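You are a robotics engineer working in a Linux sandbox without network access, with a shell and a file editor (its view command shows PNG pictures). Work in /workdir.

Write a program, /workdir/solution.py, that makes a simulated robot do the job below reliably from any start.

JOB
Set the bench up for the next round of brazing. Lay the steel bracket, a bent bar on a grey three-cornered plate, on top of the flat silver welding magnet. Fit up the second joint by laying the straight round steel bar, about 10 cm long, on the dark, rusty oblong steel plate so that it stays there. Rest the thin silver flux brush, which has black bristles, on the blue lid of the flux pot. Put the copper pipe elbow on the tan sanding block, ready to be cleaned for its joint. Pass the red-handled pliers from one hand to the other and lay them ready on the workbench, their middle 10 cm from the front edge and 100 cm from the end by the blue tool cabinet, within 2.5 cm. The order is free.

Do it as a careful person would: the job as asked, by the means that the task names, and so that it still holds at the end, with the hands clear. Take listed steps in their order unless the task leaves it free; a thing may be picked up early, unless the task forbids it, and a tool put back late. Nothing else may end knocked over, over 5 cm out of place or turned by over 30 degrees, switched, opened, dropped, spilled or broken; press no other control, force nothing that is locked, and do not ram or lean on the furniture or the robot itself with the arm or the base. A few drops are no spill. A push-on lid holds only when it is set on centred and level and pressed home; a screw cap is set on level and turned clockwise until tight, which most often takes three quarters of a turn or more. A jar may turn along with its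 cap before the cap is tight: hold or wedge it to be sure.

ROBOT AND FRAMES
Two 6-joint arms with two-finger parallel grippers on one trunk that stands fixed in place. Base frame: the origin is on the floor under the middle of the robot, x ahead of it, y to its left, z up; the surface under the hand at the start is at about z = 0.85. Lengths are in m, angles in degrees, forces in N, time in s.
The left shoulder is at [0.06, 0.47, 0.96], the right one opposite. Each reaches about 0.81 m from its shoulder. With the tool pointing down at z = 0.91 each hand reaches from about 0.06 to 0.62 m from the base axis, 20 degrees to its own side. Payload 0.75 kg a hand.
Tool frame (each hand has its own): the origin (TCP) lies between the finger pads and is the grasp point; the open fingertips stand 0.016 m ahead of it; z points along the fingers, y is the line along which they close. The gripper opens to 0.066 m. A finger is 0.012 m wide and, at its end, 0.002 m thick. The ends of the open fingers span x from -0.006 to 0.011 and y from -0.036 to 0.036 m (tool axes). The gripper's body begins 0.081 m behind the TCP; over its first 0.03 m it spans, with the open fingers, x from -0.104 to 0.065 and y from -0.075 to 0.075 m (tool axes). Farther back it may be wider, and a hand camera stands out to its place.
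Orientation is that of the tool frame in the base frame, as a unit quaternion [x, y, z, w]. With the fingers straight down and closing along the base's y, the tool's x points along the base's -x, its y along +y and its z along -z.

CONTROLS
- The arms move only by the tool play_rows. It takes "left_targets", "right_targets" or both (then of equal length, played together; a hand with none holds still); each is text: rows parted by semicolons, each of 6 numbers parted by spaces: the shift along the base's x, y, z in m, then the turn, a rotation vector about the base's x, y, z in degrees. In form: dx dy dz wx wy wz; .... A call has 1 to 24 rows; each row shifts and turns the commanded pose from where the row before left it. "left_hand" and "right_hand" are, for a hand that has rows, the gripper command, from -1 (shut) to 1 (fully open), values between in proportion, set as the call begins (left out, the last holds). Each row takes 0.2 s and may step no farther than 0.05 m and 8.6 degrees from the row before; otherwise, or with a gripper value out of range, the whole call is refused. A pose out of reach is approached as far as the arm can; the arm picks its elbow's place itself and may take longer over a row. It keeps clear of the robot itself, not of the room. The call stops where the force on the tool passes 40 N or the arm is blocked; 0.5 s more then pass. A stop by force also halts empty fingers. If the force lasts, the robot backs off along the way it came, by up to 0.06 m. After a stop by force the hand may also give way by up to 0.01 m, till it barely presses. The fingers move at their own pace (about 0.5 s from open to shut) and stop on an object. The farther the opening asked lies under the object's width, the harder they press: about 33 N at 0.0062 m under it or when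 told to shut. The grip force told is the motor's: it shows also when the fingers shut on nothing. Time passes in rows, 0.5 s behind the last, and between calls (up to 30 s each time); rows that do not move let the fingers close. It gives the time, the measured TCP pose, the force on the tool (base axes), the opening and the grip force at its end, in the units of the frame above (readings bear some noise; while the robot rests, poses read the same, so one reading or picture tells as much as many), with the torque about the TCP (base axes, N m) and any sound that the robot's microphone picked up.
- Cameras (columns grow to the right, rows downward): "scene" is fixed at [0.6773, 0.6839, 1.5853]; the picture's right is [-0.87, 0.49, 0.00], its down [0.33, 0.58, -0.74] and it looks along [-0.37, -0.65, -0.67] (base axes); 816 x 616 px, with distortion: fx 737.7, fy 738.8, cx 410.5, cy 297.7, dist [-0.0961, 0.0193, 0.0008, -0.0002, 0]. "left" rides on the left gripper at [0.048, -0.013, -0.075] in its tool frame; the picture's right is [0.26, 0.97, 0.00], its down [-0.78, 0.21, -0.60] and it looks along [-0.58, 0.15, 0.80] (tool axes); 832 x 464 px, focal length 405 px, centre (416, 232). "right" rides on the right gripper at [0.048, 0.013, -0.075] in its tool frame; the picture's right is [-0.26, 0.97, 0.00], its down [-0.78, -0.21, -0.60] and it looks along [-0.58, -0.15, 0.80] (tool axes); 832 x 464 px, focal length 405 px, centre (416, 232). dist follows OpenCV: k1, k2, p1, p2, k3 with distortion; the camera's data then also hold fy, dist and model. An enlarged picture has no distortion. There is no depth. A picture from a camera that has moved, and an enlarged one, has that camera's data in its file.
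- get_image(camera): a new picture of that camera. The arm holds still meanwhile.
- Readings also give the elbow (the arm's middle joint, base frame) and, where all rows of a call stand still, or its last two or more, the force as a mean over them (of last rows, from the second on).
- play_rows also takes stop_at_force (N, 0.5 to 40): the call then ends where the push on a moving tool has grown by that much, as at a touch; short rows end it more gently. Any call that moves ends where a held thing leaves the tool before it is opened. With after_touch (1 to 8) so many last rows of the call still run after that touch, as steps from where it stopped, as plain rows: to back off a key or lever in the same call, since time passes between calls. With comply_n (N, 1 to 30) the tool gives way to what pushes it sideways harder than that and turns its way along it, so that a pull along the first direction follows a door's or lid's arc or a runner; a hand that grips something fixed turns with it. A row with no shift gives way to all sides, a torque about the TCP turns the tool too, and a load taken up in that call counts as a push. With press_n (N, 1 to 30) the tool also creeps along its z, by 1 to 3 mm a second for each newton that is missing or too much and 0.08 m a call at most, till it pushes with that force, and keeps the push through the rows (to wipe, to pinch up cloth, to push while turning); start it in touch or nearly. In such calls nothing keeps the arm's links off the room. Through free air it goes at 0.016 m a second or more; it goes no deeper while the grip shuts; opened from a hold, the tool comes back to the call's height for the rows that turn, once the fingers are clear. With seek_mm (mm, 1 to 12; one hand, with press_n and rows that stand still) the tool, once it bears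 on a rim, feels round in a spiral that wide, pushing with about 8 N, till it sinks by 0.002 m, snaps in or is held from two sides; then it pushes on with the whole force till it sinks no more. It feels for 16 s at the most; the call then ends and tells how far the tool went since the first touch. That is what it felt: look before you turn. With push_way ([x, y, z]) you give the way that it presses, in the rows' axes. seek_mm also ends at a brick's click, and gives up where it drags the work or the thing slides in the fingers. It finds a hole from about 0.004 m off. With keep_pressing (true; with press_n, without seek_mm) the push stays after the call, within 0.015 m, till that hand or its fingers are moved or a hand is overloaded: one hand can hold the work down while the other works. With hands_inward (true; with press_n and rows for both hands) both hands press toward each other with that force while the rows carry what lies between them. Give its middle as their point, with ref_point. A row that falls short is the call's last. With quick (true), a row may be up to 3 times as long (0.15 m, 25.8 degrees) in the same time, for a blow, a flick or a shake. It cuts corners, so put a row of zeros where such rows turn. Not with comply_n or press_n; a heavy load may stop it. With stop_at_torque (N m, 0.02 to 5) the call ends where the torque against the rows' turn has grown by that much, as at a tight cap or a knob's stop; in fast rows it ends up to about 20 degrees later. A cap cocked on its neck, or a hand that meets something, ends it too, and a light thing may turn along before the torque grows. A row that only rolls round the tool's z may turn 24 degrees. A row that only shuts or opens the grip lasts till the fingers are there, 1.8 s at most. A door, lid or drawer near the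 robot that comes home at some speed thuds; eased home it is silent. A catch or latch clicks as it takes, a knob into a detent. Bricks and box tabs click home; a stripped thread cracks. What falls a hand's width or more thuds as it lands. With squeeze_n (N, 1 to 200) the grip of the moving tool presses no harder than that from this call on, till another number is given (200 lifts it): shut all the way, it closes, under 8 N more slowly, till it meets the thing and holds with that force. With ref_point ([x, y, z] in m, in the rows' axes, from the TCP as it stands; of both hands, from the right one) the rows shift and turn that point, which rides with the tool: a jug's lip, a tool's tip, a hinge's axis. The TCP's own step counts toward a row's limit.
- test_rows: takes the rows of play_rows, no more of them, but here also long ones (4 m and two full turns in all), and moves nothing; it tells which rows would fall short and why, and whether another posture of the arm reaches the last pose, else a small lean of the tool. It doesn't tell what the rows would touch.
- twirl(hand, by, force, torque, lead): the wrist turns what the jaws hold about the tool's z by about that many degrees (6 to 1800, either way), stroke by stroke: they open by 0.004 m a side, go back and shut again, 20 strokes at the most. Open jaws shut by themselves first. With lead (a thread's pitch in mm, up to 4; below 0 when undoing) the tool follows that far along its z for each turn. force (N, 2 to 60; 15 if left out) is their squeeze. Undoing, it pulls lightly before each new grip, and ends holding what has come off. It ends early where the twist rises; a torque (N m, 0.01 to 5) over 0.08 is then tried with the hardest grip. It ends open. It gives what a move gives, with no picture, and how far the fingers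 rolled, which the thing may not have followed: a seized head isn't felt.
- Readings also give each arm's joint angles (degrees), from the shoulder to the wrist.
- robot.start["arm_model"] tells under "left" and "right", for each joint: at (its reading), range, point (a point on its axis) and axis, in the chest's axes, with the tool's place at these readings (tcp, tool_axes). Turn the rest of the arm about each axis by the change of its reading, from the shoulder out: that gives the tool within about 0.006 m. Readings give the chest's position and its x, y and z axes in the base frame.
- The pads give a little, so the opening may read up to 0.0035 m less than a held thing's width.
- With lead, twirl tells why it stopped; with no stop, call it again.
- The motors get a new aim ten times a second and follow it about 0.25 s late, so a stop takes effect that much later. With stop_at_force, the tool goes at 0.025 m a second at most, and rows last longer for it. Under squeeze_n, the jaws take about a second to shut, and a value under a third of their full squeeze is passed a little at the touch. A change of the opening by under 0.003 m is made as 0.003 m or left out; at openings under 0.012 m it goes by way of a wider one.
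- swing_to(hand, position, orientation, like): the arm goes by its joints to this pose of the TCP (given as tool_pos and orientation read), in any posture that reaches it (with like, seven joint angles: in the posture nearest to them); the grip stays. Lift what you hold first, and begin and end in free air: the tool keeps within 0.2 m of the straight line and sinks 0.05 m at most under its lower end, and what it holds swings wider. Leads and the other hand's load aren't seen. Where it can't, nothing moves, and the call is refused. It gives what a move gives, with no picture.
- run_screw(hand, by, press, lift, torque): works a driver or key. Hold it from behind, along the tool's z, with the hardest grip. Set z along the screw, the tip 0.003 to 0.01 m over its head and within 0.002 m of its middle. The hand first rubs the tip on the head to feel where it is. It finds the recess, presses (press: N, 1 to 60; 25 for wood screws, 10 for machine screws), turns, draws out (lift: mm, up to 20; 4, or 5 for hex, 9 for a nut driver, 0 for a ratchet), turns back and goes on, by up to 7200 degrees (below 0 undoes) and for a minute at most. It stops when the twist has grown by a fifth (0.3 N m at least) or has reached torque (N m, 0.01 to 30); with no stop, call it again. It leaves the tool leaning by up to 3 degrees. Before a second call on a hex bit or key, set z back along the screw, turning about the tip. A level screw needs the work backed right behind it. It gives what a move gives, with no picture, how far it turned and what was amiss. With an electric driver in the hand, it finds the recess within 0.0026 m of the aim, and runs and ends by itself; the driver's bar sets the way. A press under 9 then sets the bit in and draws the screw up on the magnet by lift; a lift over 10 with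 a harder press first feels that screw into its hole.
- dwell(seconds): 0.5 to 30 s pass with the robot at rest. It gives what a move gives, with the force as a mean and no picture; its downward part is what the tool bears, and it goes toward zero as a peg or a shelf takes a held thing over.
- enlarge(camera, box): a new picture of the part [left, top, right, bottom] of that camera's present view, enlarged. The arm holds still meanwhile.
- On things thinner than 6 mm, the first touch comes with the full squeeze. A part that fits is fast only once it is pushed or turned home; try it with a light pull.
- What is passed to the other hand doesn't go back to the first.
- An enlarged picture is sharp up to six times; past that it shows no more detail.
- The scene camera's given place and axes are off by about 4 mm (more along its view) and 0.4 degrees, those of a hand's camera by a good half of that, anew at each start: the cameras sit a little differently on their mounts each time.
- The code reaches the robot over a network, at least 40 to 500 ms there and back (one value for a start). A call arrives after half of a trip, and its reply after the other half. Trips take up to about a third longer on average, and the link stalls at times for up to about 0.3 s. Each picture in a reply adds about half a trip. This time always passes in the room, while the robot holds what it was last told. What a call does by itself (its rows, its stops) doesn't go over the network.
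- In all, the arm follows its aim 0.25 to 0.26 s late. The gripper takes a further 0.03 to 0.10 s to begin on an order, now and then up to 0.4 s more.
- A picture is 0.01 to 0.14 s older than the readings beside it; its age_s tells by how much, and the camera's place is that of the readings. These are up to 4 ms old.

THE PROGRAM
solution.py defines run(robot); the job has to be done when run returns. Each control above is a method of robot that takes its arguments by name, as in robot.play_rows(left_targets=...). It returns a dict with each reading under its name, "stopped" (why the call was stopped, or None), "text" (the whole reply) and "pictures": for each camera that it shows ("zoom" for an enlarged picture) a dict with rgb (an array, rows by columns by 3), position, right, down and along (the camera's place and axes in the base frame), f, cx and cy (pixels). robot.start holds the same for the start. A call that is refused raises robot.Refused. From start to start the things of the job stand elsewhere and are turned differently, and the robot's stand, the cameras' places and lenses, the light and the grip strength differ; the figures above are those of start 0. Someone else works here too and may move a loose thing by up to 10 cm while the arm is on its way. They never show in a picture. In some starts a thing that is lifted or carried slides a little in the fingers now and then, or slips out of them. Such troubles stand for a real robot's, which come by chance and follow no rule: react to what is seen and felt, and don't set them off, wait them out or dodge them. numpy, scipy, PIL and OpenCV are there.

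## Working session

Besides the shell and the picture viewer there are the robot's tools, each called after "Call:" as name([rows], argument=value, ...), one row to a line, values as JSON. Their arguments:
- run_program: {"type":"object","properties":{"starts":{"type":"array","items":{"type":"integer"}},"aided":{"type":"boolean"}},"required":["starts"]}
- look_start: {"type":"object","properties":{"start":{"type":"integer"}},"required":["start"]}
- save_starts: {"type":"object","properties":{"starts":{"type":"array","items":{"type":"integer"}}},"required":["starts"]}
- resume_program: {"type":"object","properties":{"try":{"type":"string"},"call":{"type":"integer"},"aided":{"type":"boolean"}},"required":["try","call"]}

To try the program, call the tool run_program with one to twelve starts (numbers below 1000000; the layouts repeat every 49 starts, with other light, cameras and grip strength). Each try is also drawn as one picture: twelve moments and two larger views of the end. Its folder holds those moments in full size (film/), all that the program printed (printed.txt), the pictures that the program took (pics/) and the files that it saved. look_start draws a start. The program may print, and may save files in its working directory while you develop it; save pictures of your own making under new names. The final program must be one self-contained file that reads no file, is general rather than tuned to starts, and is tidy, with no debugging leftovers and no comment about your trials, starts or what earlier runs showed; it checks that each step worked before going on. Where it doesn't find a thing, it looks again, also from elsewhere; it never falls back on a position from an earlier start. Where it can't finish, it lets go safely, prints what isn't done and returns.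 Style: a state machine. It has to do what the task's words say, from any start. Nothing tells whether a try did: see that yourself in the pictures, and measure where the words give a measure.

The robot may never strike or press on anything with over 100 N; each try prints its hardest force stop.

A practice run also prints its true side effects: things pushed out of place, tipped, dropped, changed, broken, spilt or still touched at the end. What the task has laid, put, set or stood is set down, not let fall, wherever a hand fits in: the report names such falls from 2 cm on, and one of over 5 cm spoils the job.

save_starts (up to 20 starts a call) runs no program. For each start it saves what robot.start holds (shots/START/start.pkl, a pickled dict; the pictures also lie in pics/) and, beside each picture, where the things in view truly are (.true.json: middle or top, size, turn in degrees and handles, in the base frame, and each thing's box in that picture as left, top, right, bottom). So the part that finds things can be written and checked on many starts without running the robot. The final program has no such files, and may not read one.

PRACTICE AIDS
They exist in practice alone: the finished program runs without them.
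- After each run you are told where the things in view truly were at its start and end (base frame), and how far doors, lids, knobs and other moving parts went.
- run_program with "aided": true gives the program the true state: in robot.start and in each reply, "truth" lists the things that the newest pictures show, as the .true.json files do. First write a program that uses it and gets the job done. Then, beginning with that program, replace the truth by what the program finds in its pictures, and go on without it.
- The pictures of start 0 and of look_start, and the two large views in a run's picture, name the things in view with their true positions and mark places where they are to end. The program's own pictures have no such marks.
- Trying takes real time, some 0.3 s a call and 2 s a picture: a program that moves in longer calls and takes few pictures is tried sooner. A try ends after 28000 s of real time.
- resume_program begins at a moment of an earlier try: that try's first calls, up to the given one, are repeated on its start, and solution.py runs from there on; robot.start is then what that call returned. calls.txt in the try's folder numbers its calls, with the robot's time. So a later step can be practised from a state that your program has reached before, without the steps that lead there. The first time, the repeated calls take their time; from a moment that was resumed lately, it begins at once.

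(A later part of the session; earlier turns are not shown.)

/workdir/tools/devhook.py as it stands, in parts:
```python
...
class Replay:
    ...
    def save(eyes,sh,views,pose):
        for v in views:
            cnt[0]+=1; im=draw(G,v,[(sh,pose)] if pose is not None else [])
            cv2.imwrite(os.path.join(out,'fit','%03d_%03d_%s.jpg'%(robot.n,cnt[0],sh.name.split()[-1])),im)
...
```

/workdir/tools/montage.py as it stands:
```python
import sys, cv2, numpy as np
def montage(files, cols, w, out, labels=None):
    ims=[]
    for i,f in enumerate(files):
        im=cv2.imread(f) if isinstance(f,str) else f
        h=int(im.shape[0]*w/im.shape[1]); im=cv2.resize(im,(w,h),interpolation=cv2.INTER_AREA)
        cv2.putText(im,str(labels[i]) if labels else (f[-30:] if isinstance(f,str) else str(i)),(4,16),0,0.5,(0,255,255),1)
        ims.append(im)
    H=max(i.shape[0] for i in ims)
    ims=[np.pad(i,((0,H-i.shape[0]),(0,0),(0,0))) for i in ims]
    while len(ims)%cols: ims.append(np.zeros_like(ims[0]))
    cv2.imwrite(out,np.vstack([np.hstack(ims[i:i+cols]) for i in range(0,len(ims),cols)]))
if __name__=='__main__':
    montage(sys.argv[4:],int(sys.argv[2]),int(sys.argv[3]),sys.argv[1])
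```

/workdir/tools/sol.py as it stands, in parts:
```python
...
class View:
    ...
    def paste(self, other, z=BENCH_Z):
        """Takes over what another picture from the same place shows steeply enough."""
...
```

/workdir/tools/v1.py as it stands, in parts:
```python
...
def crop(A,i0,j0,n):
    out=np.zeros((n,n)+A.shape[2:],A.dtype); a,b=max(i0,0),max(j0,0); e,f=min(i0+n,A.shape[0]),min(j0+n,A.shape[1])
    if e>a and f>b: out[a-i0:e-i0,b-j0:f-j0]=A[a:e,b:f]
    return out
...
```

View /workdir/runs/038_start139/film.png

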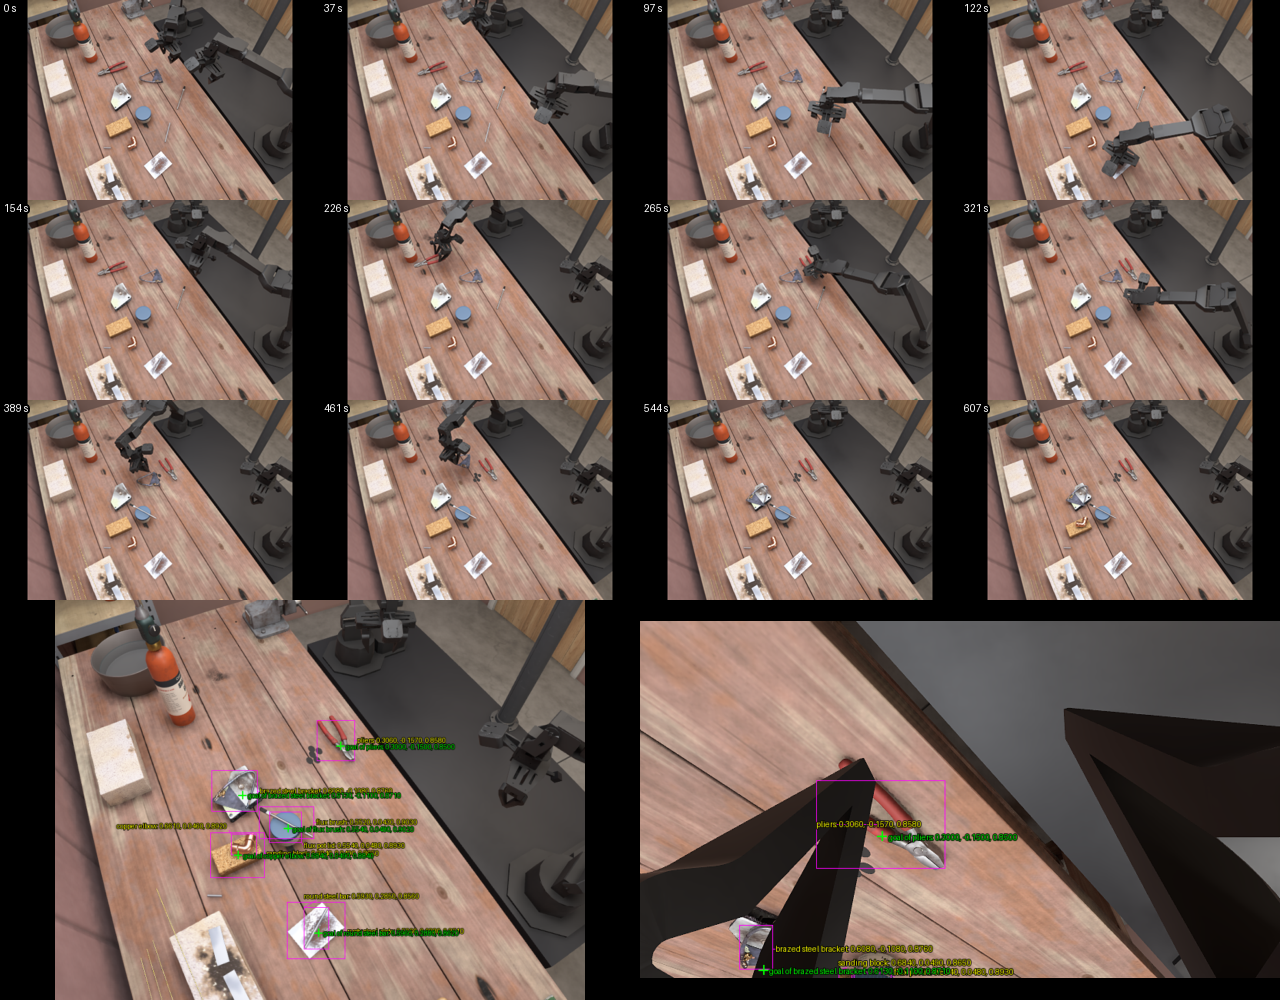

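View /workdir/runs/038_start141/film.png

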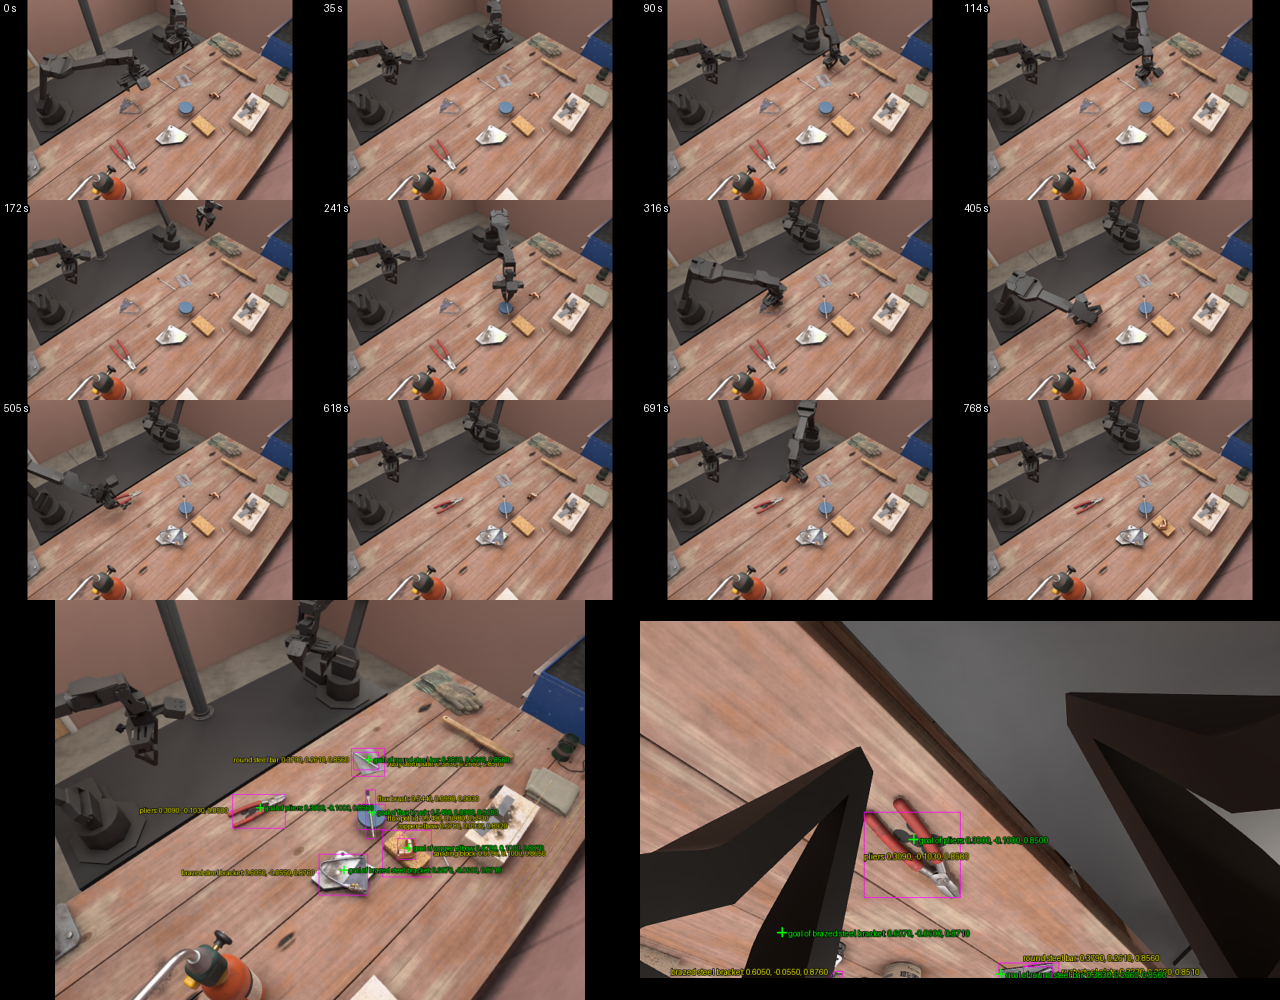

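```bash
cd /workdir; cp solution.py backup_final_038.py; rm -rf backup_src_038; cp -r src backup_src_038; ls runs/038_start139 runs/038_start139/film; grep -n "left the tool" runs/038_start139/calls.txt runs/038_start141/calls.txt | cut -c1-250
```

```text
runs/038_start139:
calls.txt
film
film.png
pics
printed.txt
solution.py

runs/038_start139/film:
00_0s.png
01_37s.png
02_97s.png
03_122s.png
04_154s.png
05_226s.png
06_265s.png
07_321s.png
08_389s.png
09_461s.png
10_544s.png
11_607s.png
```

```bash
cd /workdir; python3 - <<'E'
from PIL import Image
import glob
ims=[]
for s in (132,133,134,135,136,137,138,140):
    im=Image.open(f'runs/038_start{s}/film.png').crop((55,600,585,1000)); ims.append(im)
W=Image.new('RGB',(530*4,800))
for i,im in enumerate(ims): W.paste(im,(530*(i%4),400*(i//4)))
W.save('view/ends038.png')
E
head -30 runs/038_start139/calls.txt | cut -c1-200; grep -c . runs/038_start139/calls.txt; grep -n -i "stop\|held" runs/038_start139/calls.txt | head -5 | cut -c1-200
```

```text
1 0.9 s swing_to
2 3.8 s play_rows
3 4.5 s swing_to
4 7.4 s play_rows
5 7.5 s get_image
6 8.2 s enlarge
7 8.7 s enlarge
8 9.3 s enlarge
9 10.0 s enlarge
10 10.6 s enlarge
11 11.2 s enlarge
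12 11.7 s enlarge
13 12.3 s enlarge
14 30.8 s play_rows
15 30.8 s get_image
16 33.2 s play_rows
17 33.2 s get_image
18 36.6 s play_rows
19 36.6 s get_image
20 39.0 s play_rows
21 39.1 s get_image
22 72.5 s play_rows
23 73.7 s play_rows
24 76.3 s play_rows
25 76.3 s get_image
26 78.6 s play_rows
27 80.1 s play_rows
28 80.2 s get_image
29 87.5 s play_rows
30 88.6 s play_rows
333
```

View /workdir/view/ends038.png

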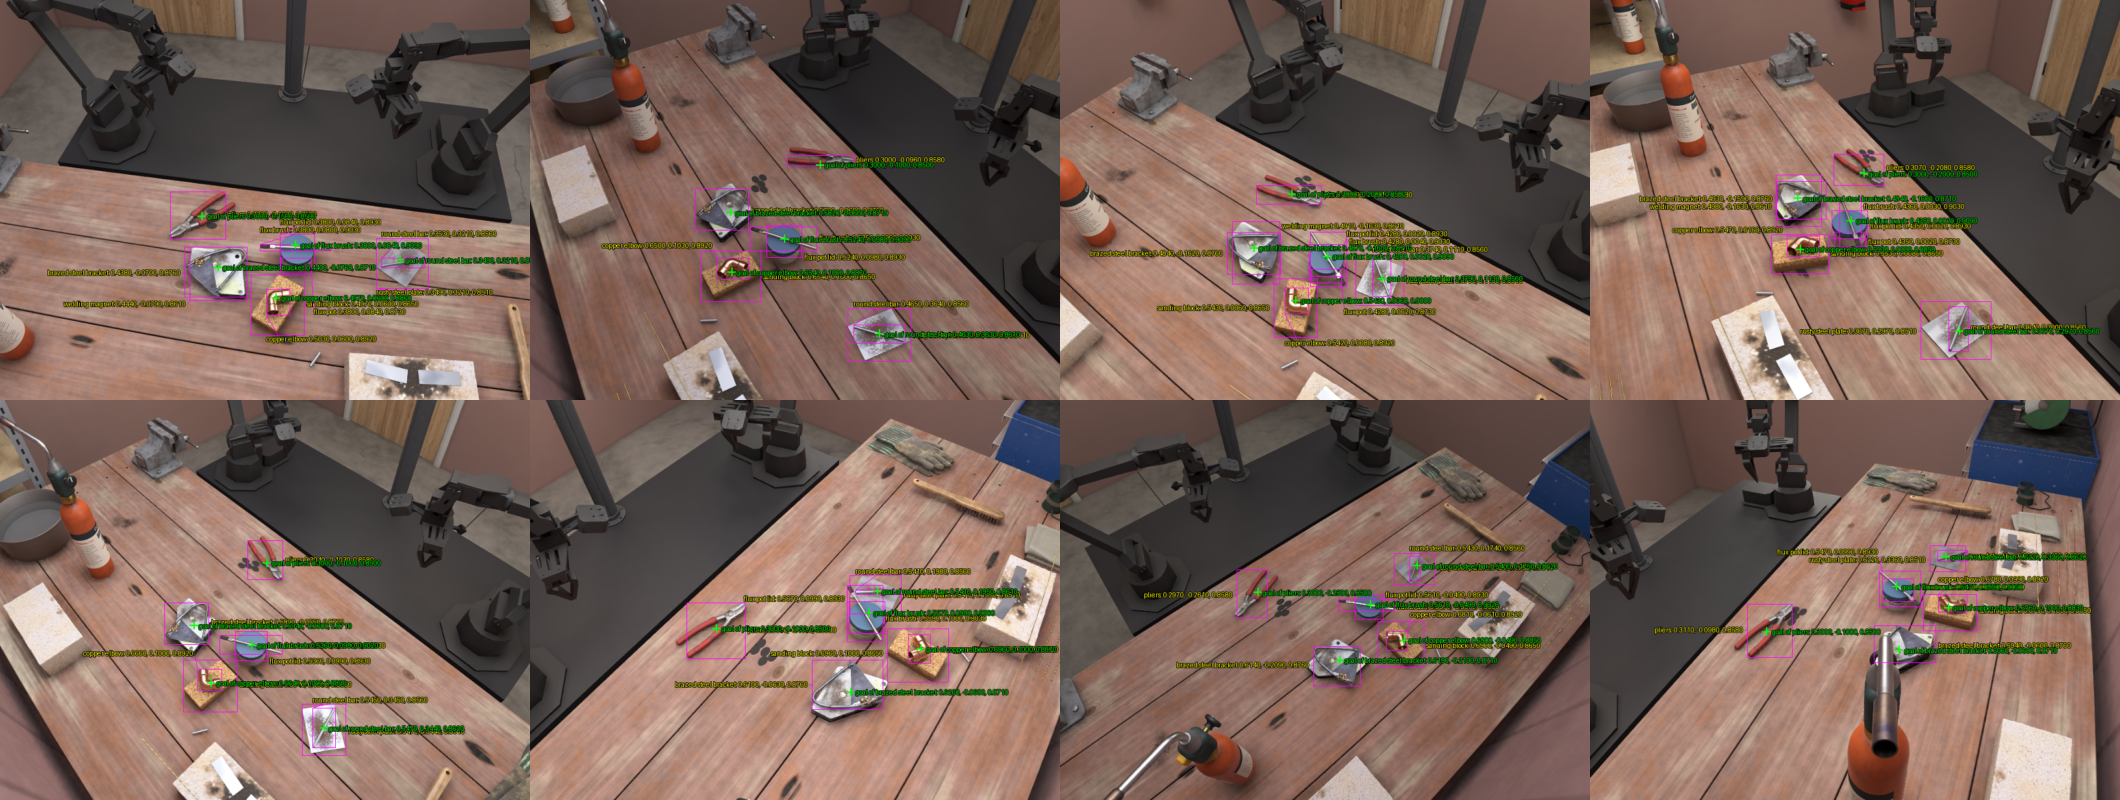

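Call:
run_program(starts=[142,143,144,145,146,147,148,149,150,151])

```text
start 142: the program ran to its end; ended at 548 s after 334 calls; force stops 0; side effects: none; picture: runs/039_start142/film.png
truly, at the start (base frame, m): brazed steel bracket middle [0.308, -0.324, 0.855], turned -64.0 degrees; welding magnet top top [0.49, -0.278, 0.871], turned -120.0 degrees; round steel bar middle [0.365, 0.18, 0.853], turned -151.0 degrees; rusty steel plate middle [0.5, 0.132, 0.851], turned 172.0 degrees; flux brush middle [0.313, -0.133, 0.854], turned 128.0 degrees; flux pot lid middle [0.43, -0.118, 0.893], turned -90.0 degrees; copper elbow middle [0.415, 0.006, 0.862], turned -166.0 degrees; sanding block middle [0.543, -0.105, 0.865], turned 24.0 degrees; pliers middle [0.579, -0.443, 0.858], turned 0.0 degrees; workbench top top [0.65, -0.15, 0.85], turned -90.0 degrees; flux pot middle [0.43, -0.118, 0.873], turned -90.0 degrees; welding magnet middle [0.494, -0.281, 0.861], turned -90.0 degrees; steel strip middle [0.667, 0.072, 0.915], turned -96.0 degrees; short bar offcut middle [0.645, -0.053, 0.853], turned -28.0 degrees; steel strip middle [0.665, 0.167, 0.915], turned -85.0 degrees; fire brick middle [0.69, 0.122, 0.882], turned -86.0 degrees
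truly, at the end (base frame, m): brazed steel bracket middle [0.494, -0.286, 0.876], turned -66.0 degrees; welding magnet top top [0.49, -0.278, 0.871], turned -120.0 degrees; round steel bar middle [0.503, 0.132, 0.856], turned -158.0 degrees; rusty steel plate middle [0.5, 0.132, 0.851], turned 172.0 degrees; flux brush middle [0.428, -0.114, 0.903], turned 133.0 degrees; flux pot lid middle [0.43, -0.117, 0.893], turned -90.0 degrees; copper elbow middle [0.545, -0.103, 0.893], turned -176.0 degrees; sanding block middle [0.544, -0.104, 0.865], turned 24.0 degrees; pliers middle [0.349, -0.257, 0.858], turned -61.0 degrees; workbench top top [0.65, -0.15, 0.85], turned -90.0 degrees; flux pot middle [0.43, -0.117, 0.873], turned -90.0 degrees; welding magnet middle [0.494, -0.281, 0.861], turned -90.0 degrees
truly, parts that move: gas knob turns from 0 (shut) to 180 (open) degrees: 0 at the start, 0 to 0 on the way, 0 at the end; igniter button slides from 0 (shut) to 6 (open) mm: -0 at the start, -0 to -0 on the way, -0 at the end
hand_over: the right arm stopped: stopped in row 1 (right hand): the held thing left the tool; the commanded pose is now the measured one
The bench is set up.

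start 143: the program ran to its end; ended at 418 s after 263 calls; force stops 0; side effects: none; picture: runs/039_start143/film.png
truly, at the start (base frame, m): brazed steel bracket middle [0.393, -0.079, 0.855], turned -89.0 degrees; welding magnet top top [0.604, -0.06, 0.871], turned -120.0 degrees; round steel bar middle [0.477, 0.296, 0.853], turned -8.0 degrees; rusty steel plate middle [0.516, 0.373, 0.851], turned 46.0 degrees; flux brush middle [0.436, 0.122, 0.854], turned -121.0 degrees; flux pot lid middle [0.544, 0.1, 0.893], turned -90.0 degrees; copper elbow middle [0.661, 0.263, 0.862], turned -39.0 degrees; sanding block middle [0.674, 0.1, 0.865], turned 0.0 degrees; pliers middle [0.659, -0.32, 0.858], turned 0.0 degrees; workbench top top [0.6, 0.0, 0.85], turned -90.0 degrees; welding magnet middle [0.608, -0.063, 0.861], turned -90.0 degrees; flux pot middle [0.544, 0.1, 0.873], turned -90.0 degrees; gas knob middle [0.658, -0.363, 1.18], turned to 0.0 degrees (shut 0.0, open 180.0); gas cylinder middle [0.67, -0.4, 0.988], turned 18.0 degrees
truly, at the end (base frame, m): brazed steel bracket middle [0.594, -0.059, 0.876], turned -145.0 degrees; welding magnet top top [0.604, -0.06, 0.871], turned -120.0 degrees; round steel bar middle [0.512, 0.372, 0.856], turned 6.0 degrees; rusty steel plate middle [0.516, 0.373, 0.851], turned 46.0 degrees; flux brush middle [0.549, 0.094, 0.903], turned -62.0 degrees; flux pot lid middle [0.545, 0.099, 0.893], turned -90.0 degrees; copper elbow middle [0.671, 0.105, 0.892], turned -51.0 degrees; sanding block middle [0.674, 0.1, 0.865], turned 0.0 degrees; pliers middle [0.304, -0.104, 0.858], turned 79.0 degrees; workbench top top [0.6, 0.0, 0.85], turned -90.0 degrees
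truly, parts that move: gas knob turns from 0 (shut) to 180 (open) degrees: 0 at the start, 0 to 0 on the way, 0 at the end
The bench is set up.

start 144: the program ran to its end; ended at 669 s after 331 calls; force stops 0; side effects: none; picture: runs/039_start144/film.png
truly, at the start (base frame, m): brazed steel bracket middle [0.396, -0.063, 0.855], turned 36.0 degrees; welding magnet top top [0.577, -0.06, 0.871], turned -120.0 degrees; round steel bar middle [0.354, 0.402, 0.853], turned -87.0 degrees; rusty steel plate middle [0.435, 0.38, 0.851], turned -132.0 degrees; flux brush middle [0.343, 0.102, 0.854], turned -38.0 degrees; flux pot lid middle [0.517, 0.1, 0.893], turned -90.0 degrees; copper elbow middle [0.659, 0.219, 0.862], turned -30.0 degrees; sanding block middle [0.647, 0.1, 0.865], turned 0.0 degrees; pliers middle [0.567, -0.212, 0.858], turned 0.0 degrees; workbench top top [0.6, 0.0, 0.85], turned -90.0 degrees; flux pot middle [0.517, 0.1, 0.873], turned -90.0 degrees; welding magnet middle [0.581, -0.063, 0.861], turned -90.0 degrees; steel strip middle [0.754, 0.29, 0.915], turned -96.0 degrees; short bar offcut middle [0.732, 0.165, 0.853], turned -28.0 degrees; steel strip middle [0.752, 0.385, 0.915], turned -85.0 degrees
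truly, at the end (base frame, m): brazed steel bracket middle [0.578, -0.058, 0.876], turned -145.0 degrees; welding magnet top top [0.577, -0.06, 0.871], turned -120.0 degrees; round steel bar middle [0.435, 0.38, 0.856], turned -92.0 degrees; rusty steel plate middle [0.435, 0.38, 0.851], turned -132.0 degrees; flux brush middle [0.522, 0.096, 0.903], turned -42.0 degrees; flux pot lid middle [0.518, 0.099, 0.893], turned -90.0 degrees; copper elbow middle [0.654, 0.093, 0.893], turned -46.0 degrees; sanding block middle [0.648, 0.099, 0.865], turned 0.0 degrees; pliers middle [0.299, -0.108, 0.858], turned -43.0 degrees; workbench top top [0.6, 0.0, 0.85], turned -90.0 degrees
truly, parts that move: gas knob turns from 0 (shut) to 180 (open) degrees: 0 at the start, 0 to 0 on the way, 0 at the end; igniter button slides from 0 (shut) to 6 (open) mm: -0 at the start, -0 to -0 on the way, -0 at the end
The bench is set up.

start 145: the program ran to its end; ended at 398 s after 243 calls; force stops 0; side effects: none; picture: runs/039_start145/film.png
truly, at the start (base frame, m): brazed steel bracket middle [0.292, -0.107, 0.855], turned -34.0 degrees; welding magnet top top [0.471, -0.11, 0.871], turned -120.0 degrees; round steel bar middle [0.332, 0.095, 0.853], turned 107.0 degrees; rusty steel plate middle [0.382, 0.253, 0.851], turned -37.0 degrees; flux brush middle [0.248, 0.103, 0.854], turned 83.0 degrees; flux pot lid middle [0.411, 0.05, 0.893], turned -90.0 degrees; copper elbow middle [0.546, 0.266, 0.862], turned -128.0 degrees; sanding block middle [0.53, 0.036, 0.865], turned -43.0 degrees; pliers middle [0.294, -0.224, 0.858], turned 0.0 degrees; workbench top top [0.6, -0.05, 0.85], turned -90.0 degrees; welding magnet middle [0.475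, -0.113, 0.861], turned -90.0 degrees; flux pot middle [0.411, 0.05, 0.873], turned -90.0 degrees; steel strip middle [0.648, 0.24, 0.915], turned -96.0 degrees; short bar offcut middle [0.626, 0.115, 0.853], turned -28.0 degrees; steel strip middle [0.646, 0.335, 0.915], turned -85.0 degrees; fire brick middle [0.671, 0.29, 0.882], turned -86.0 degrees
truly, at the end (base frame, m): brazed steel bracket middle [0.468, -0.111, 0.876], turned -85.0 degrees; welding magnet top top [0.471, -0.11, 0.871], turned -120.0 degrees; round steel bar middle [0.382, 0.253, 0.856], turned 112.0 degrees; rusty steel plate middle [0.382, 0.253, 0.851], turned -38.0 degrees; flux brush middle [0.412, 0.053, 0.903], turned 80.0 degrees; flux pot lid middle [0.411, 0.049, 0.893], turned -90.0 degrees; copper elbow middle [0.533, 0.034, 0.892], turned -114.0 degrees; sanding block middle [0.531, 0.035, 0.865], turned -42.0 degrees; pliers middle [0.299, -0.156, 0.858], turned -101.0 degrees; workbench top top [0.6, -0.05, 0.85], turned -90.0 degrees; flux pot middle [0.411, 0.049, 0.873], turned -90.0 degrees; welding magnet middle [0.475, -0.113, 0.861], turned -90.0 degrees
truly, parts that move: gas knob turns from 0 (shut) to 180 (open) degrees: 0 at the start, 0 to 0 on the way, 0 at the end
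The bench is set up.

start 146: the program ran to its end; ended at 549 s after 301 calls; force stops 0; side effects: none; picture: runs/039_start146/film.png
truly, at the start (base frame, m): brazed steel bracket middle [0.251, -0.23, 0.855], turned 76.0 degrees; welding magnet top top [0.401, -0.21, 0.871], turned -120.0 degrees; round steel bar middle [0.268, 0.225, 0.853], turned 158.0 degrees; rusty steel plate middle [0.293, 0.134, 0.851], turned -101.0 degrees; flux brush middle [0.238, -0.006, 0.854], turned 130.0 degrees; flux pot lid middle [0.341, -0.05, 0.893], turned -90.0 degrees; copper elbow middle [0.403, 0.103, 0.862], turned -58.0 degrees; sanding block middle [0.555, -0.092, 0.865], turned -161.0 degrees; pliers middle [0.373, -0.481, 0.858], turned 0.0 degrees; workbench top top [0.6, -0.15, 0.85], turned -90.0 degrees; flux pot middle [0.341, -0.05, 0.873], turned -90.0 degrees; welding magnet middle [0.405, -0.213, 0.861], turned -90.0 degrees; steel strip middle [0.578, 0.14, 0.915], turned -96.0 degrees; short bar offcut middle [0.556, 0.015, 0.853], turned -28.0 degrees; steel strip middle [0.576, 0.235, 0.915], turned -85.0 degrees; fire brick middle [0.601, 0.19, 0.882], turned -86.0 degrees
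truly, at the end (base frame, m): brazed steel bracket middle [0.397, -0.214, 0.876], turned -98.0 degrees; welding magnet top top [0.401, -0.21, 0.871], turned -120.0 degrees; round steel bar middle [0.288, 0.135, 0.856], turned 119.0 degrees; rusty steel plate middle [0.293, 0.134, 0.851], turned -101.0 degrees; flux brush middle [0.339, -0.05, 0.903], turned 125.0 degrees; flux pot lid middle [0.342, -0.052, 0.893], turned -90.0 degrees; copper elbow middle [0.558, -0.088, 0.892], turned -31.0 degrees; sanding block middle [0.556, -0.092, 0.865], turned -161.0 degrees; pliers middle [0.296, -0.259, 0.858], turned -60.0 degrees; workbench top top [0.6, -0.15, 0.85], turned -90.0 degrees; welding magnet middle [0.405, -0.213, 0.861], turned -90.0 degrees; flux pot middle [0.342, -0.052, 0.873], turned -90.0 degrees
truly, parts that move: vice jaw slides from 0 (shut) to 80 (open) mm: 0 at the start, 0 to 0 on the way, 0 at the end; vice screw bar turns from 0 (shut) to 200 (open) degrees: 0 at the start, 0 to 0 on the way, 0 at the end; gas knob turns from 0 (shut) to 180 (open) degrees: 0 at the start, 0 to 0 on the way, 0 at the end
pick: the flux brush is not where it was
lift: the right arm stopped: stopped in row 7 (right hand): the held thing left the tool; the commanded pose is now the measured one
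The bench is set up.

start 147: the program ran to its end; ended at 407 s after 256 calls; force stops 0; side effects: none; picture: runs/039_start147/film.png
truly, at the start (base frame, m): brazed steel bracket middle [0.373, -0.078, 0.855], turned -91.0 degrees; welding magnet top top [0.49, -0.073, 0.871], turned -120.0 degrees; round steel bar middle [0.275, 0.272, 0.853], turned 108.0 degrees; rusty steel plate middle [0.391, 0.318, 0.851], turned 18.0 degrees; flux brush middle [0.327, 0.124, 0.854], turned -93.0 degrees; flux pot lid middle [0.43, 0.087, 0.893], turned -90.0 degrees; copper elbow middle [0.473, 0.175, 0.862], turned 106.0 degrees; sanding block middle [0.581, 0.072, 0.865], turned -157.0 degrees; pliers middle [0.568, -0.257, 0.858], turned 0.0 degrees; workbench top top [0.65, -0.05, 0.85], turned -90.0 degrees; welding magnet middle [0.494, -0.076, 0.861], turned -90.0 degrees; flux pot middle [0.43, 0.087, 0.873], turned -90.0 degrees; short bar offcut middle [0.645, 0.152, 0.853], turned -28.0 degrees; steel strip middle [0.667, 0.277, 0.915], turned -96.0 degrees
truly, at the end (base frame, m): brazed steel bracket middle [0.491, -0.082, 0.876], turned -86.0 degrees; welding magnet top top [0.49, -0.073, 0.871], turned -120.0 degrees; round steel bar middle [0.39, 0.319, 0.856], turned 157.0 degrees; rusty steel plate middle [0.391, 0.318, 0.851], turned 18.0 degrees; flux brush middle [0.429, 0.08, 0.903], turned -97.0 degrees; flux pot lid middle [0.431, 0.086, 0.893], turned -90.0 degrees; copper elbow middle [0.585, 0.067, 0.892], turned 142.0 degrees; sanding block middle [0.582, 0.071, 0.865], turned -157.0 degrees; pliers middle [0.356, -0.147, 0.858], turned 130.0 degrees; workbench top top [0.65, -0.05, 0.85], turned -90.0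 degrees; flux pot middle [0.431, 0.086, 0.873], turned -90.0 degrees; welding magnet middle [0.494, -0.076, 0.861], turned -90.0 degrees
truly, parts that move: gas knob turns from 0 (shut) to 180 (open) degrees: 0 at the start, 0 to 0 on the way, 0 at the end; igniter button slides from 0 (shut) to 6 (open) mm: -0 at the start, -0 to -0 on the way, -0 at the end
The bench is set up.

start 148: the program ran to its end; ended at 496 s after 310 calls; force stops 0; side effects: none; picture: runs/039_start148/film.png
truly, at the start (base frame, m): brazed steel bracket middle [0.251, -0.123, 0.855], turned 108.0 degrees; welding magnet top top [0.44, -0.087, 0.871], turned -120.0 degrees; round steel bar middle [0.289, 0.323, 0.853], turned -108.0 degrees; rusty steel plate middle [0.422, 0.317, 0.851], turned -136.0 degrees; flux brush middle [0.246, 0.06, 0.854], turned -55.0 degrees; flux pot lid middle [0.38, 0.073, 0.893], turned -90.0 degrees; copper elbow middle [0.529, 0.262, 0.862], turned 80.0 degrees; sanding block middle [0.461, 0.078, 0.865], turned -95.0 degrees; pliers middle [0.396, -0.365, 0.858], turned 0.0 degrees; workbench top top [0.6, -0.1, 0.85], turned -90.0 degrees; flux pot middle [0.38, 0.073, 0.873], turned -90.0 degrees; steel strip middle [0.617, 0.263, 0.915], turned -96.0 degrees; welding magnet middle [0.444, -0.09, 0.861], turned -90.0 degrees; short bar offcut middle [0.595, 0.138, 0.853], turned -28.0 degrees; steel strip middle [0.615, 0.358, 0.915], turned -85.0 degrees; fire brick middle [0.64, 0.313, 0.882], turned -86.0 degrees
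truly, at the end (base frame, m): brazed steel bracket middle [0.443, -0.08, 0.876], turned 135.0 degrees; welding magnet top top [0.44, -0.087, 0.871], turned -120.0 degrees; round steel bar middle [0.42, 0.313, 0.856], turned -106.0 degrees; rusty steel plate middle [0.422, 0.317, 0.851], turned -136.0 degrees; flux brush middle [0.383, 0.071, 0.903], turned -70.0 degrees; flux pot lid middle [0.381, 0.072, 0.893], turned -90.0 degrees; copper elbow middle [0.463, 0.072, 0.892], turned 23.0 degrees; sanding block middle [0.462, 0.076, 0.865], turned -95.0 degrees; pliers middle [0.298, -0.205, 0.858], turned -50.0 degrees; workbench top top [0.6, -0.1, 0.85], turned -90.0 degrees; flux pot middle [0.381, 0.072, 0.873], turned -90.0 degrees; welding magnet middle [0.444, -0.09, 0.861], turned -90.0 degrees
lift: the right arm stopped: stopped in row 6 (right hand): the held thing left the tool; the commanded pose is now the measured one
lift: the right arm stopped: stopped in row 7 (right hand): the held thing left the tool; the commanded pose is now the measured one
The bench is set up.

start 149: the program ran to its end; ended at 498 s after 252 calls; force stops 0; side effects: none; picture: runs/039_start149/film.png
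truly, at the start (base frame, m): brazed steel bracket middle [0.294, -0.035, 0.855], turned 96.0 degrees; welding magnet top top [0.44, -0.055, 0.871], turned -120.0 degrees; round steel bar middle [0.247, 0.426, 0.853], turned 180.0 degrees; rusty steel plate middle [0.43, 0.381, 0.851], turned -11.0 degrees; flux brush middle [0.25, 0.125, 0.854], turned -90.0 degrees; flux pot lid middle [0.38, 0.105, 0.893], turned -90.0 degrees; copper elbow middle [0.491, 0.277, 0.862], turned 10.0 degrees; sanding block middle [0.489, 0.122, 0.865], turned 60.0 degrees; pliers middle [0.431, -0.166, 0.858], turned 0.0 degrees; workbench top top [0.6, -0.05, 0.85], turned -90.0 degrees; welding magnet middle [0.444, -0.058, 0.861], turned -90.0 degrees; steel strip middle [0.615, 0.39, 0.915], turned -85.0 degrees; flux pot middle [0.38, 0.105, 0.873], turned -90.0 degrees; steel strip middle [0.617, 0.295, 0.915], turned -96.0 degrees; fire brick middle [0.64, 0.345, 0.882], turned -86.0 degrees; brass brazing rod middle [0.682, 0.35, 0.915], turned -86.0 degrees
truly, at the end (base frame, m): brazed steel bracket middle [0.443, -0.048, 0.876], turned 95.0 degrees; welding magnet top top [0.44, -0.055, 0.871], turned -120.0 degrees; round steel bar middle [0.432, 0.381, 0.856], turned -161.0 degrees; rusty steel plate middle [0.43, 0.381, 0.851], turned -11.0 degrees; flux brush middle [0.382, 0.103, 0.903], turned -86.0 degrees; flux pot lid middle [0.38, 0.105, 0.893], turned -90.0 degrees; copper elbow middle [0.487, 0.122, 0.892], turned 11.0 degrees; sanding block middle [0.489, 0.122, 0.865], turned 59.0 degrees; pliers middle [0.307, -0.15, 0.858], turned 128.0 degrees; workbench top top [0.6, -0.05, 0.85], turned -90.0 degrees; flux pot middle [0.38, 0.105, 0.873],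 turned -90.0 degrees; welding magnet middle [0.444, -0.058, 0.861], turned -90.0 degrees
The bench is set up.

start 150: the program ran to its end; ended at 460 s after 319 calls; force stops 0; side effects: none; picture: runs/039_start150/film.png
truly, at the start (base frame, m): brazed steel bracket middle [0.277, -0.261, 0.855], turned 164.0 degrees; welding magnet top top [0.44, -0.251, 0.871], turned -120.0 degrees; round steel bar middle [0.282, 0.172, 0.853], turned -11.0 degrees; rusty steel plate middle [0.344, 0.096, 0.851], turned -106.0 degrees; flux brush middle [0.251, -0.09, 0.854], turned 136.0 degrees; flux pot lid middle [0.38, -0.091, 0.893], turned -90.0 degrees; copper elbow middle [0.528, 0.048, 0.862], turned -93.0 degrees; sanding block middle [0.499, -0.055, 0.865], turned -63.0 degrees; pliers middle [0.293, -0.494, 0.858], turned 0.0 degrees; workbench top top [0.6, -0.15, 0.85], turned -90.0 degrees; flux pot middle [0.38, -0.091, 0.873], turned -90.0 degrees; welding magnet middle [0.444, -0.254, 0.861], turned -90.0 degrees; short bar offcut middle [0.595, -0.026, 0.853], turned -28.0 degrees; steel strip middle [0.617, 0.099, 0.915], turned -96.0 degrees; steel strip middle [0.615, 0.194, 0.915], turned -85.0 degrees; fire brick middle [0.64, 0.149, 0.882], turned -86.0 degrees
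truly, at the end (base frame, m): brazed steel bracket middle [0.44, -0.243, 0.876], turned 134.0 degrees; welding magnet top top [0.44, -0.251, 0.871], turned -120.0 degrees; round steel bar middle [0.344, 0.096, 0.856], turned 38.0 degrees; rusty steel plate middle [0.344, 0.096, 0.851], turned -106.0 degrees; flux brush middle [0.379, -0.088, 0.903], turned 138.0 degrees; flux pot lid middle [0.38, -0.091, 0.893], turned -90.0 degrees; copper elbow middle [0.506, -0.064, 0.892], turned -66.0 degrees; sanding block middle [0.5, -0.056, 0.865], turned -63.0 degrees; pliers middle [0.297, -0.253, 0.858], turned -59.0 degrees; workbench top top [0.6, -0.15, 0.85], turned -90.0 degrees; flux pot middle [0.38, -0.091, 0.873], turned -90.0 degrees; welding magnet middle [0.444, -0.254, 0.861], turned -90.0 degrees
truly, parts that move: gas knob turns from 0 (shut) to 180 (open) degrees: 0 at the start, 0 to 0 on the way, 0 at the end
lift: the right arm stopped: stopped in row 10 (right hand): the held thing left the tool; the commanded pose is now the measured one
set_down: the left arm stopped: stopped in row 3 (left hand): the held thing left the tool; the commanded pose is now the measured one
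pick: the right hand closed to 0 mm, not on the pliers
The bench is set up.

start 151: the program ran to its end; ended at 445 s after 291 calls; force stops 0; side effects: none; picture: runs/039_start151/film.png
truly, at the start (base frame, m): brazed steel bracket middle [0.278, -0.228, 0.855], turned 26.0 degrees; welding magnet top top [0.44, -0.208, 0.871], turned -120.0 degrees; round steel bar middle [0.275, 0.127, 0.853], turned -110.0 degrees; rusty steel plate middle [0.419, 0.123, 0.851], turned 96.0 degrees; flux brush middle [0.242, -0.029, 0.854], turned -105.0 degrees; flux pot lid middle [0.38, -0.048, 0.893], turned -90.0 degrees; copper elbow middle [0.387, 0.023, 0.862], turned 91.0 degrees; sanding block middle [0.495, -0.043, 0.865], turned -111.0 degrees; pliers middle [0.458, -0.35, 0.858], turned 0.0 degrees; workbench top top [0.6, -0.1, 0.85], turned -90.0 degrees; flux pot middle [0.38, -0.048, 0.873], turned -90.0 degrees; welding magnet middle [0.444, -0.211, 0.861], turned -90.0 degrees; short bar offcut middle [0.595, 0.017, 0.853], turned -28.0 degrees; steel strip middle [0.617, 0.142, 0.915], turned -96.0 degrees; steel strip middle [0.615, 0.237, 0.915], turned -85.0 degrees; fire brick middle [0.64, 0.192, 0.882], turned -86.0 degrees
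truly, at the end (base frame, m): brazed steel bracket middle [0.445, -0.212, 0.876], turned 15.0 degrees; welding magnet top top [0.44, -0.208, 0.871], turned -120.0 degrees; round steel bar middle [0.423, 0.12, 0.856], turned -113.0 degrees; rusty steel plate middle [0.419, 0.123, 0.851], turned 96.0 degrees; flux brush middle [0.378, -0.055, 0.903], turned -106.0 degrees; flux pot lid middle [0.381, -0.047, 0.893], turned -90.0 degrees; copper elbow middle [0.498, -0.045, 0.892], turned 35.0 degrees; sanding block middle [0.496, -0.044, 0.865], turned -111.0 degrees; pliers middle [0.297, -0.206, 0.858], turned -51.0 degrees; workbench top top [0.6, -0.1, 0.85], turned -90.0 degrees; welding magnet middle [0.444, -0.211, 0.861], turned -90.0 degrees; flux pot middle [0.381, -0.047, 0.873], turned -90.0 degrees
truly, parts that move: gas knob turns from 0 (shut) to 180 (open) degrees: 0 at the start, 0 to 0 on the way, 0 at the end; igniter button slides from 0 (shut) to 6 (open) mm: -0 at the start, -0 to -0 on the way, -0 at the end
lift: the left arm stopped: stopped in row 8 (left hand): the held thing left the tool; the commanded pose is now the measured one
The bench is set up.
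```

View /workdir/runs/039_start150/film.png

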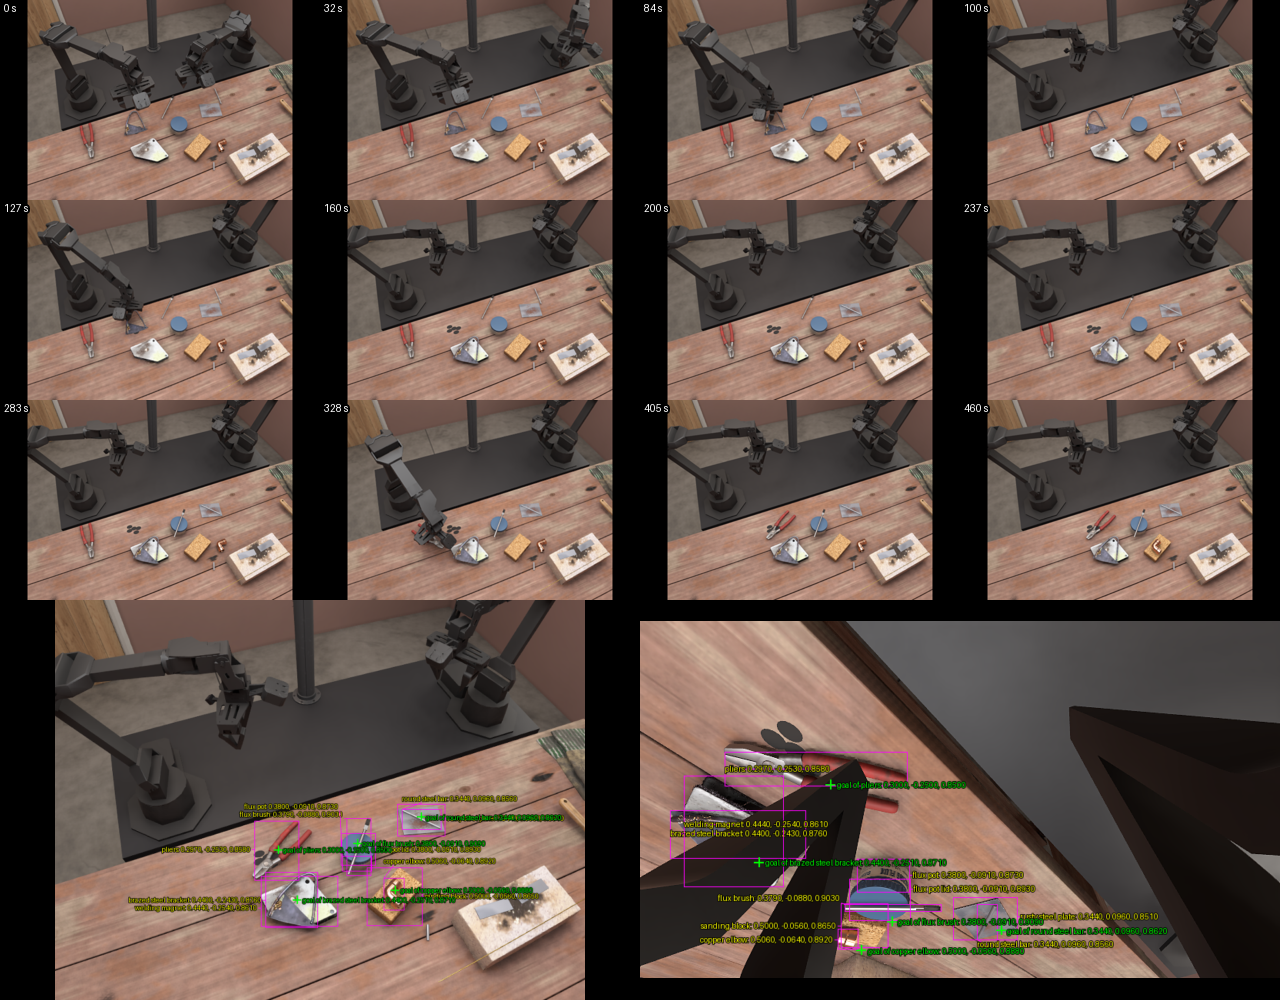

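View /workdir/runs/039_start142/film.png

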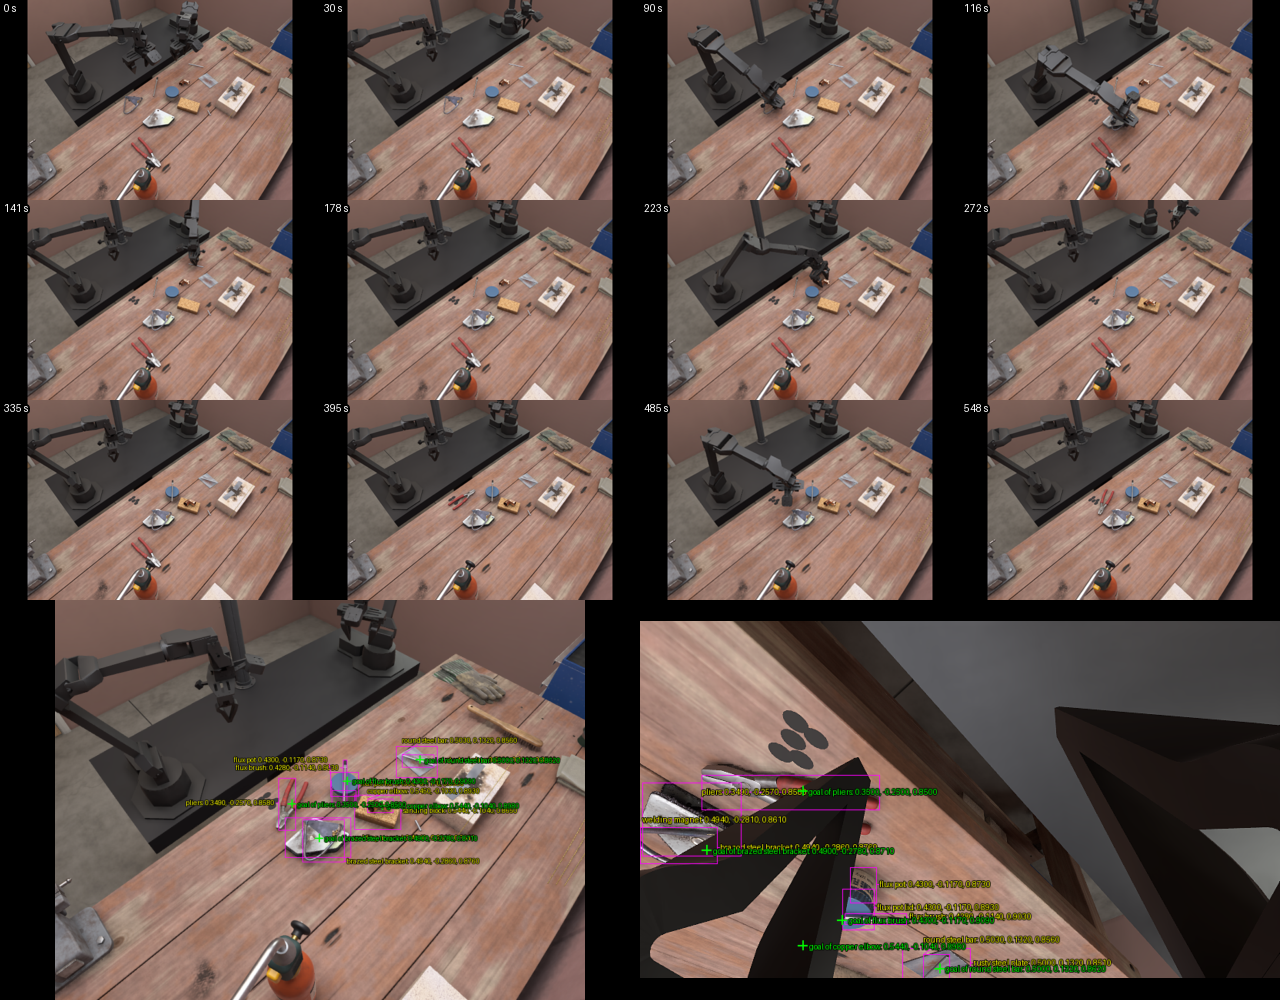

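```bash
cd /workdir; ls runs/039_start150/pics | grep -v json | tr '\n' ' '; echo; cat runs/039_start150/printed.txt
```

```text
000_left.png 000_right.png 000_scene.png 007_scene.png 008_zoom.png 009_zoom.png 010_zoom.png 011_zoom.png 012_zoom.png 013_zoom.png 014_zoom.png 017_left.png 019_left.png 022_right.png 024_right.png 029_right.png 033_right.png 056_scene.png 057_scene.png 058_zoom.png 059_zoom.png 060_zoom.png 061_zoom.png 062_zoom.png 063_zoom.png 068_right.png 072_right.png 091_right.png 092_zoom.png 108_right.png 110_zoom.png 111_scene.png 115_left.png 119_left.png 136_left.png 137_zoom.png 147_scene.png 148_scene.png 149_zoom.png 150_zoom.png 151_zoom.png 152_zoom.png 153_zoom.png 154_zoom.png 158_left.png 162_left.png 164_left.png 166_left.png 168_left.png 171_left.png 177_right.png 180_right.png 194_right.png 195_zoom.png 210_right.png 213_zoom.png 214_scene.png 217_right.png 220_right.png 231_scene.png 232_zoom.png 233_scene.png 234_zoom.png 235_zoom.png 236_zoom.png 237_zoom.png 238_zoom.png 239_zoom.png 242_right.png 246_right.png 266_left.png 267_right.png 268_zoom.png 281_left.png 282_zoom.png 302_left.png 305_zoom.png 306_scene.png 309_left.png 313_left.png 327_left.png 328_zoom.png 349_left.png 351_zoom.png 352_scene.png 
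lift: the right arm stopped: stopped in row 10 (right hand): the held thing left the tool; the commanded pose is now the measured one
set_down: the left arm stopped: stopped in row 3 (left hand): the held thing left the tool; the commanded pose is now the measured one
pick: the right hand closed to 0 mm, not on the pliers
The bench is set up.
```

```bash
cd /workdir; P=runs/039_start150/pics; python3 tools/montage.py view/m150.png 3 600 $P/217_right.png $P/220_right.png $P/232_zoom.png $P/242_right.png $P/246_right.png $P/266_left.png $P/268_zoom.png $P/281_left.png $P/282_zoom.png; ls runs/039_start142/pics | grep -v json | tail -24 | tr '\n' ' '
```

```text
276_right.png 279_right.png 296_scene.png 297_zoom.png 298_scene.png 299_zoom.png 300_zoom.png 301_zoom.png 302_zoom.png 303_zoom.png 304_zoom.png 305_zoom.png 306_zoom.png 311_right.png 314_right.png 333_left.png 334_right.png 335_zoom.png 348_left.png 349_zoom.png 365_left.png 369_zoom.png 370_scene.png 371_zoom.png 
```

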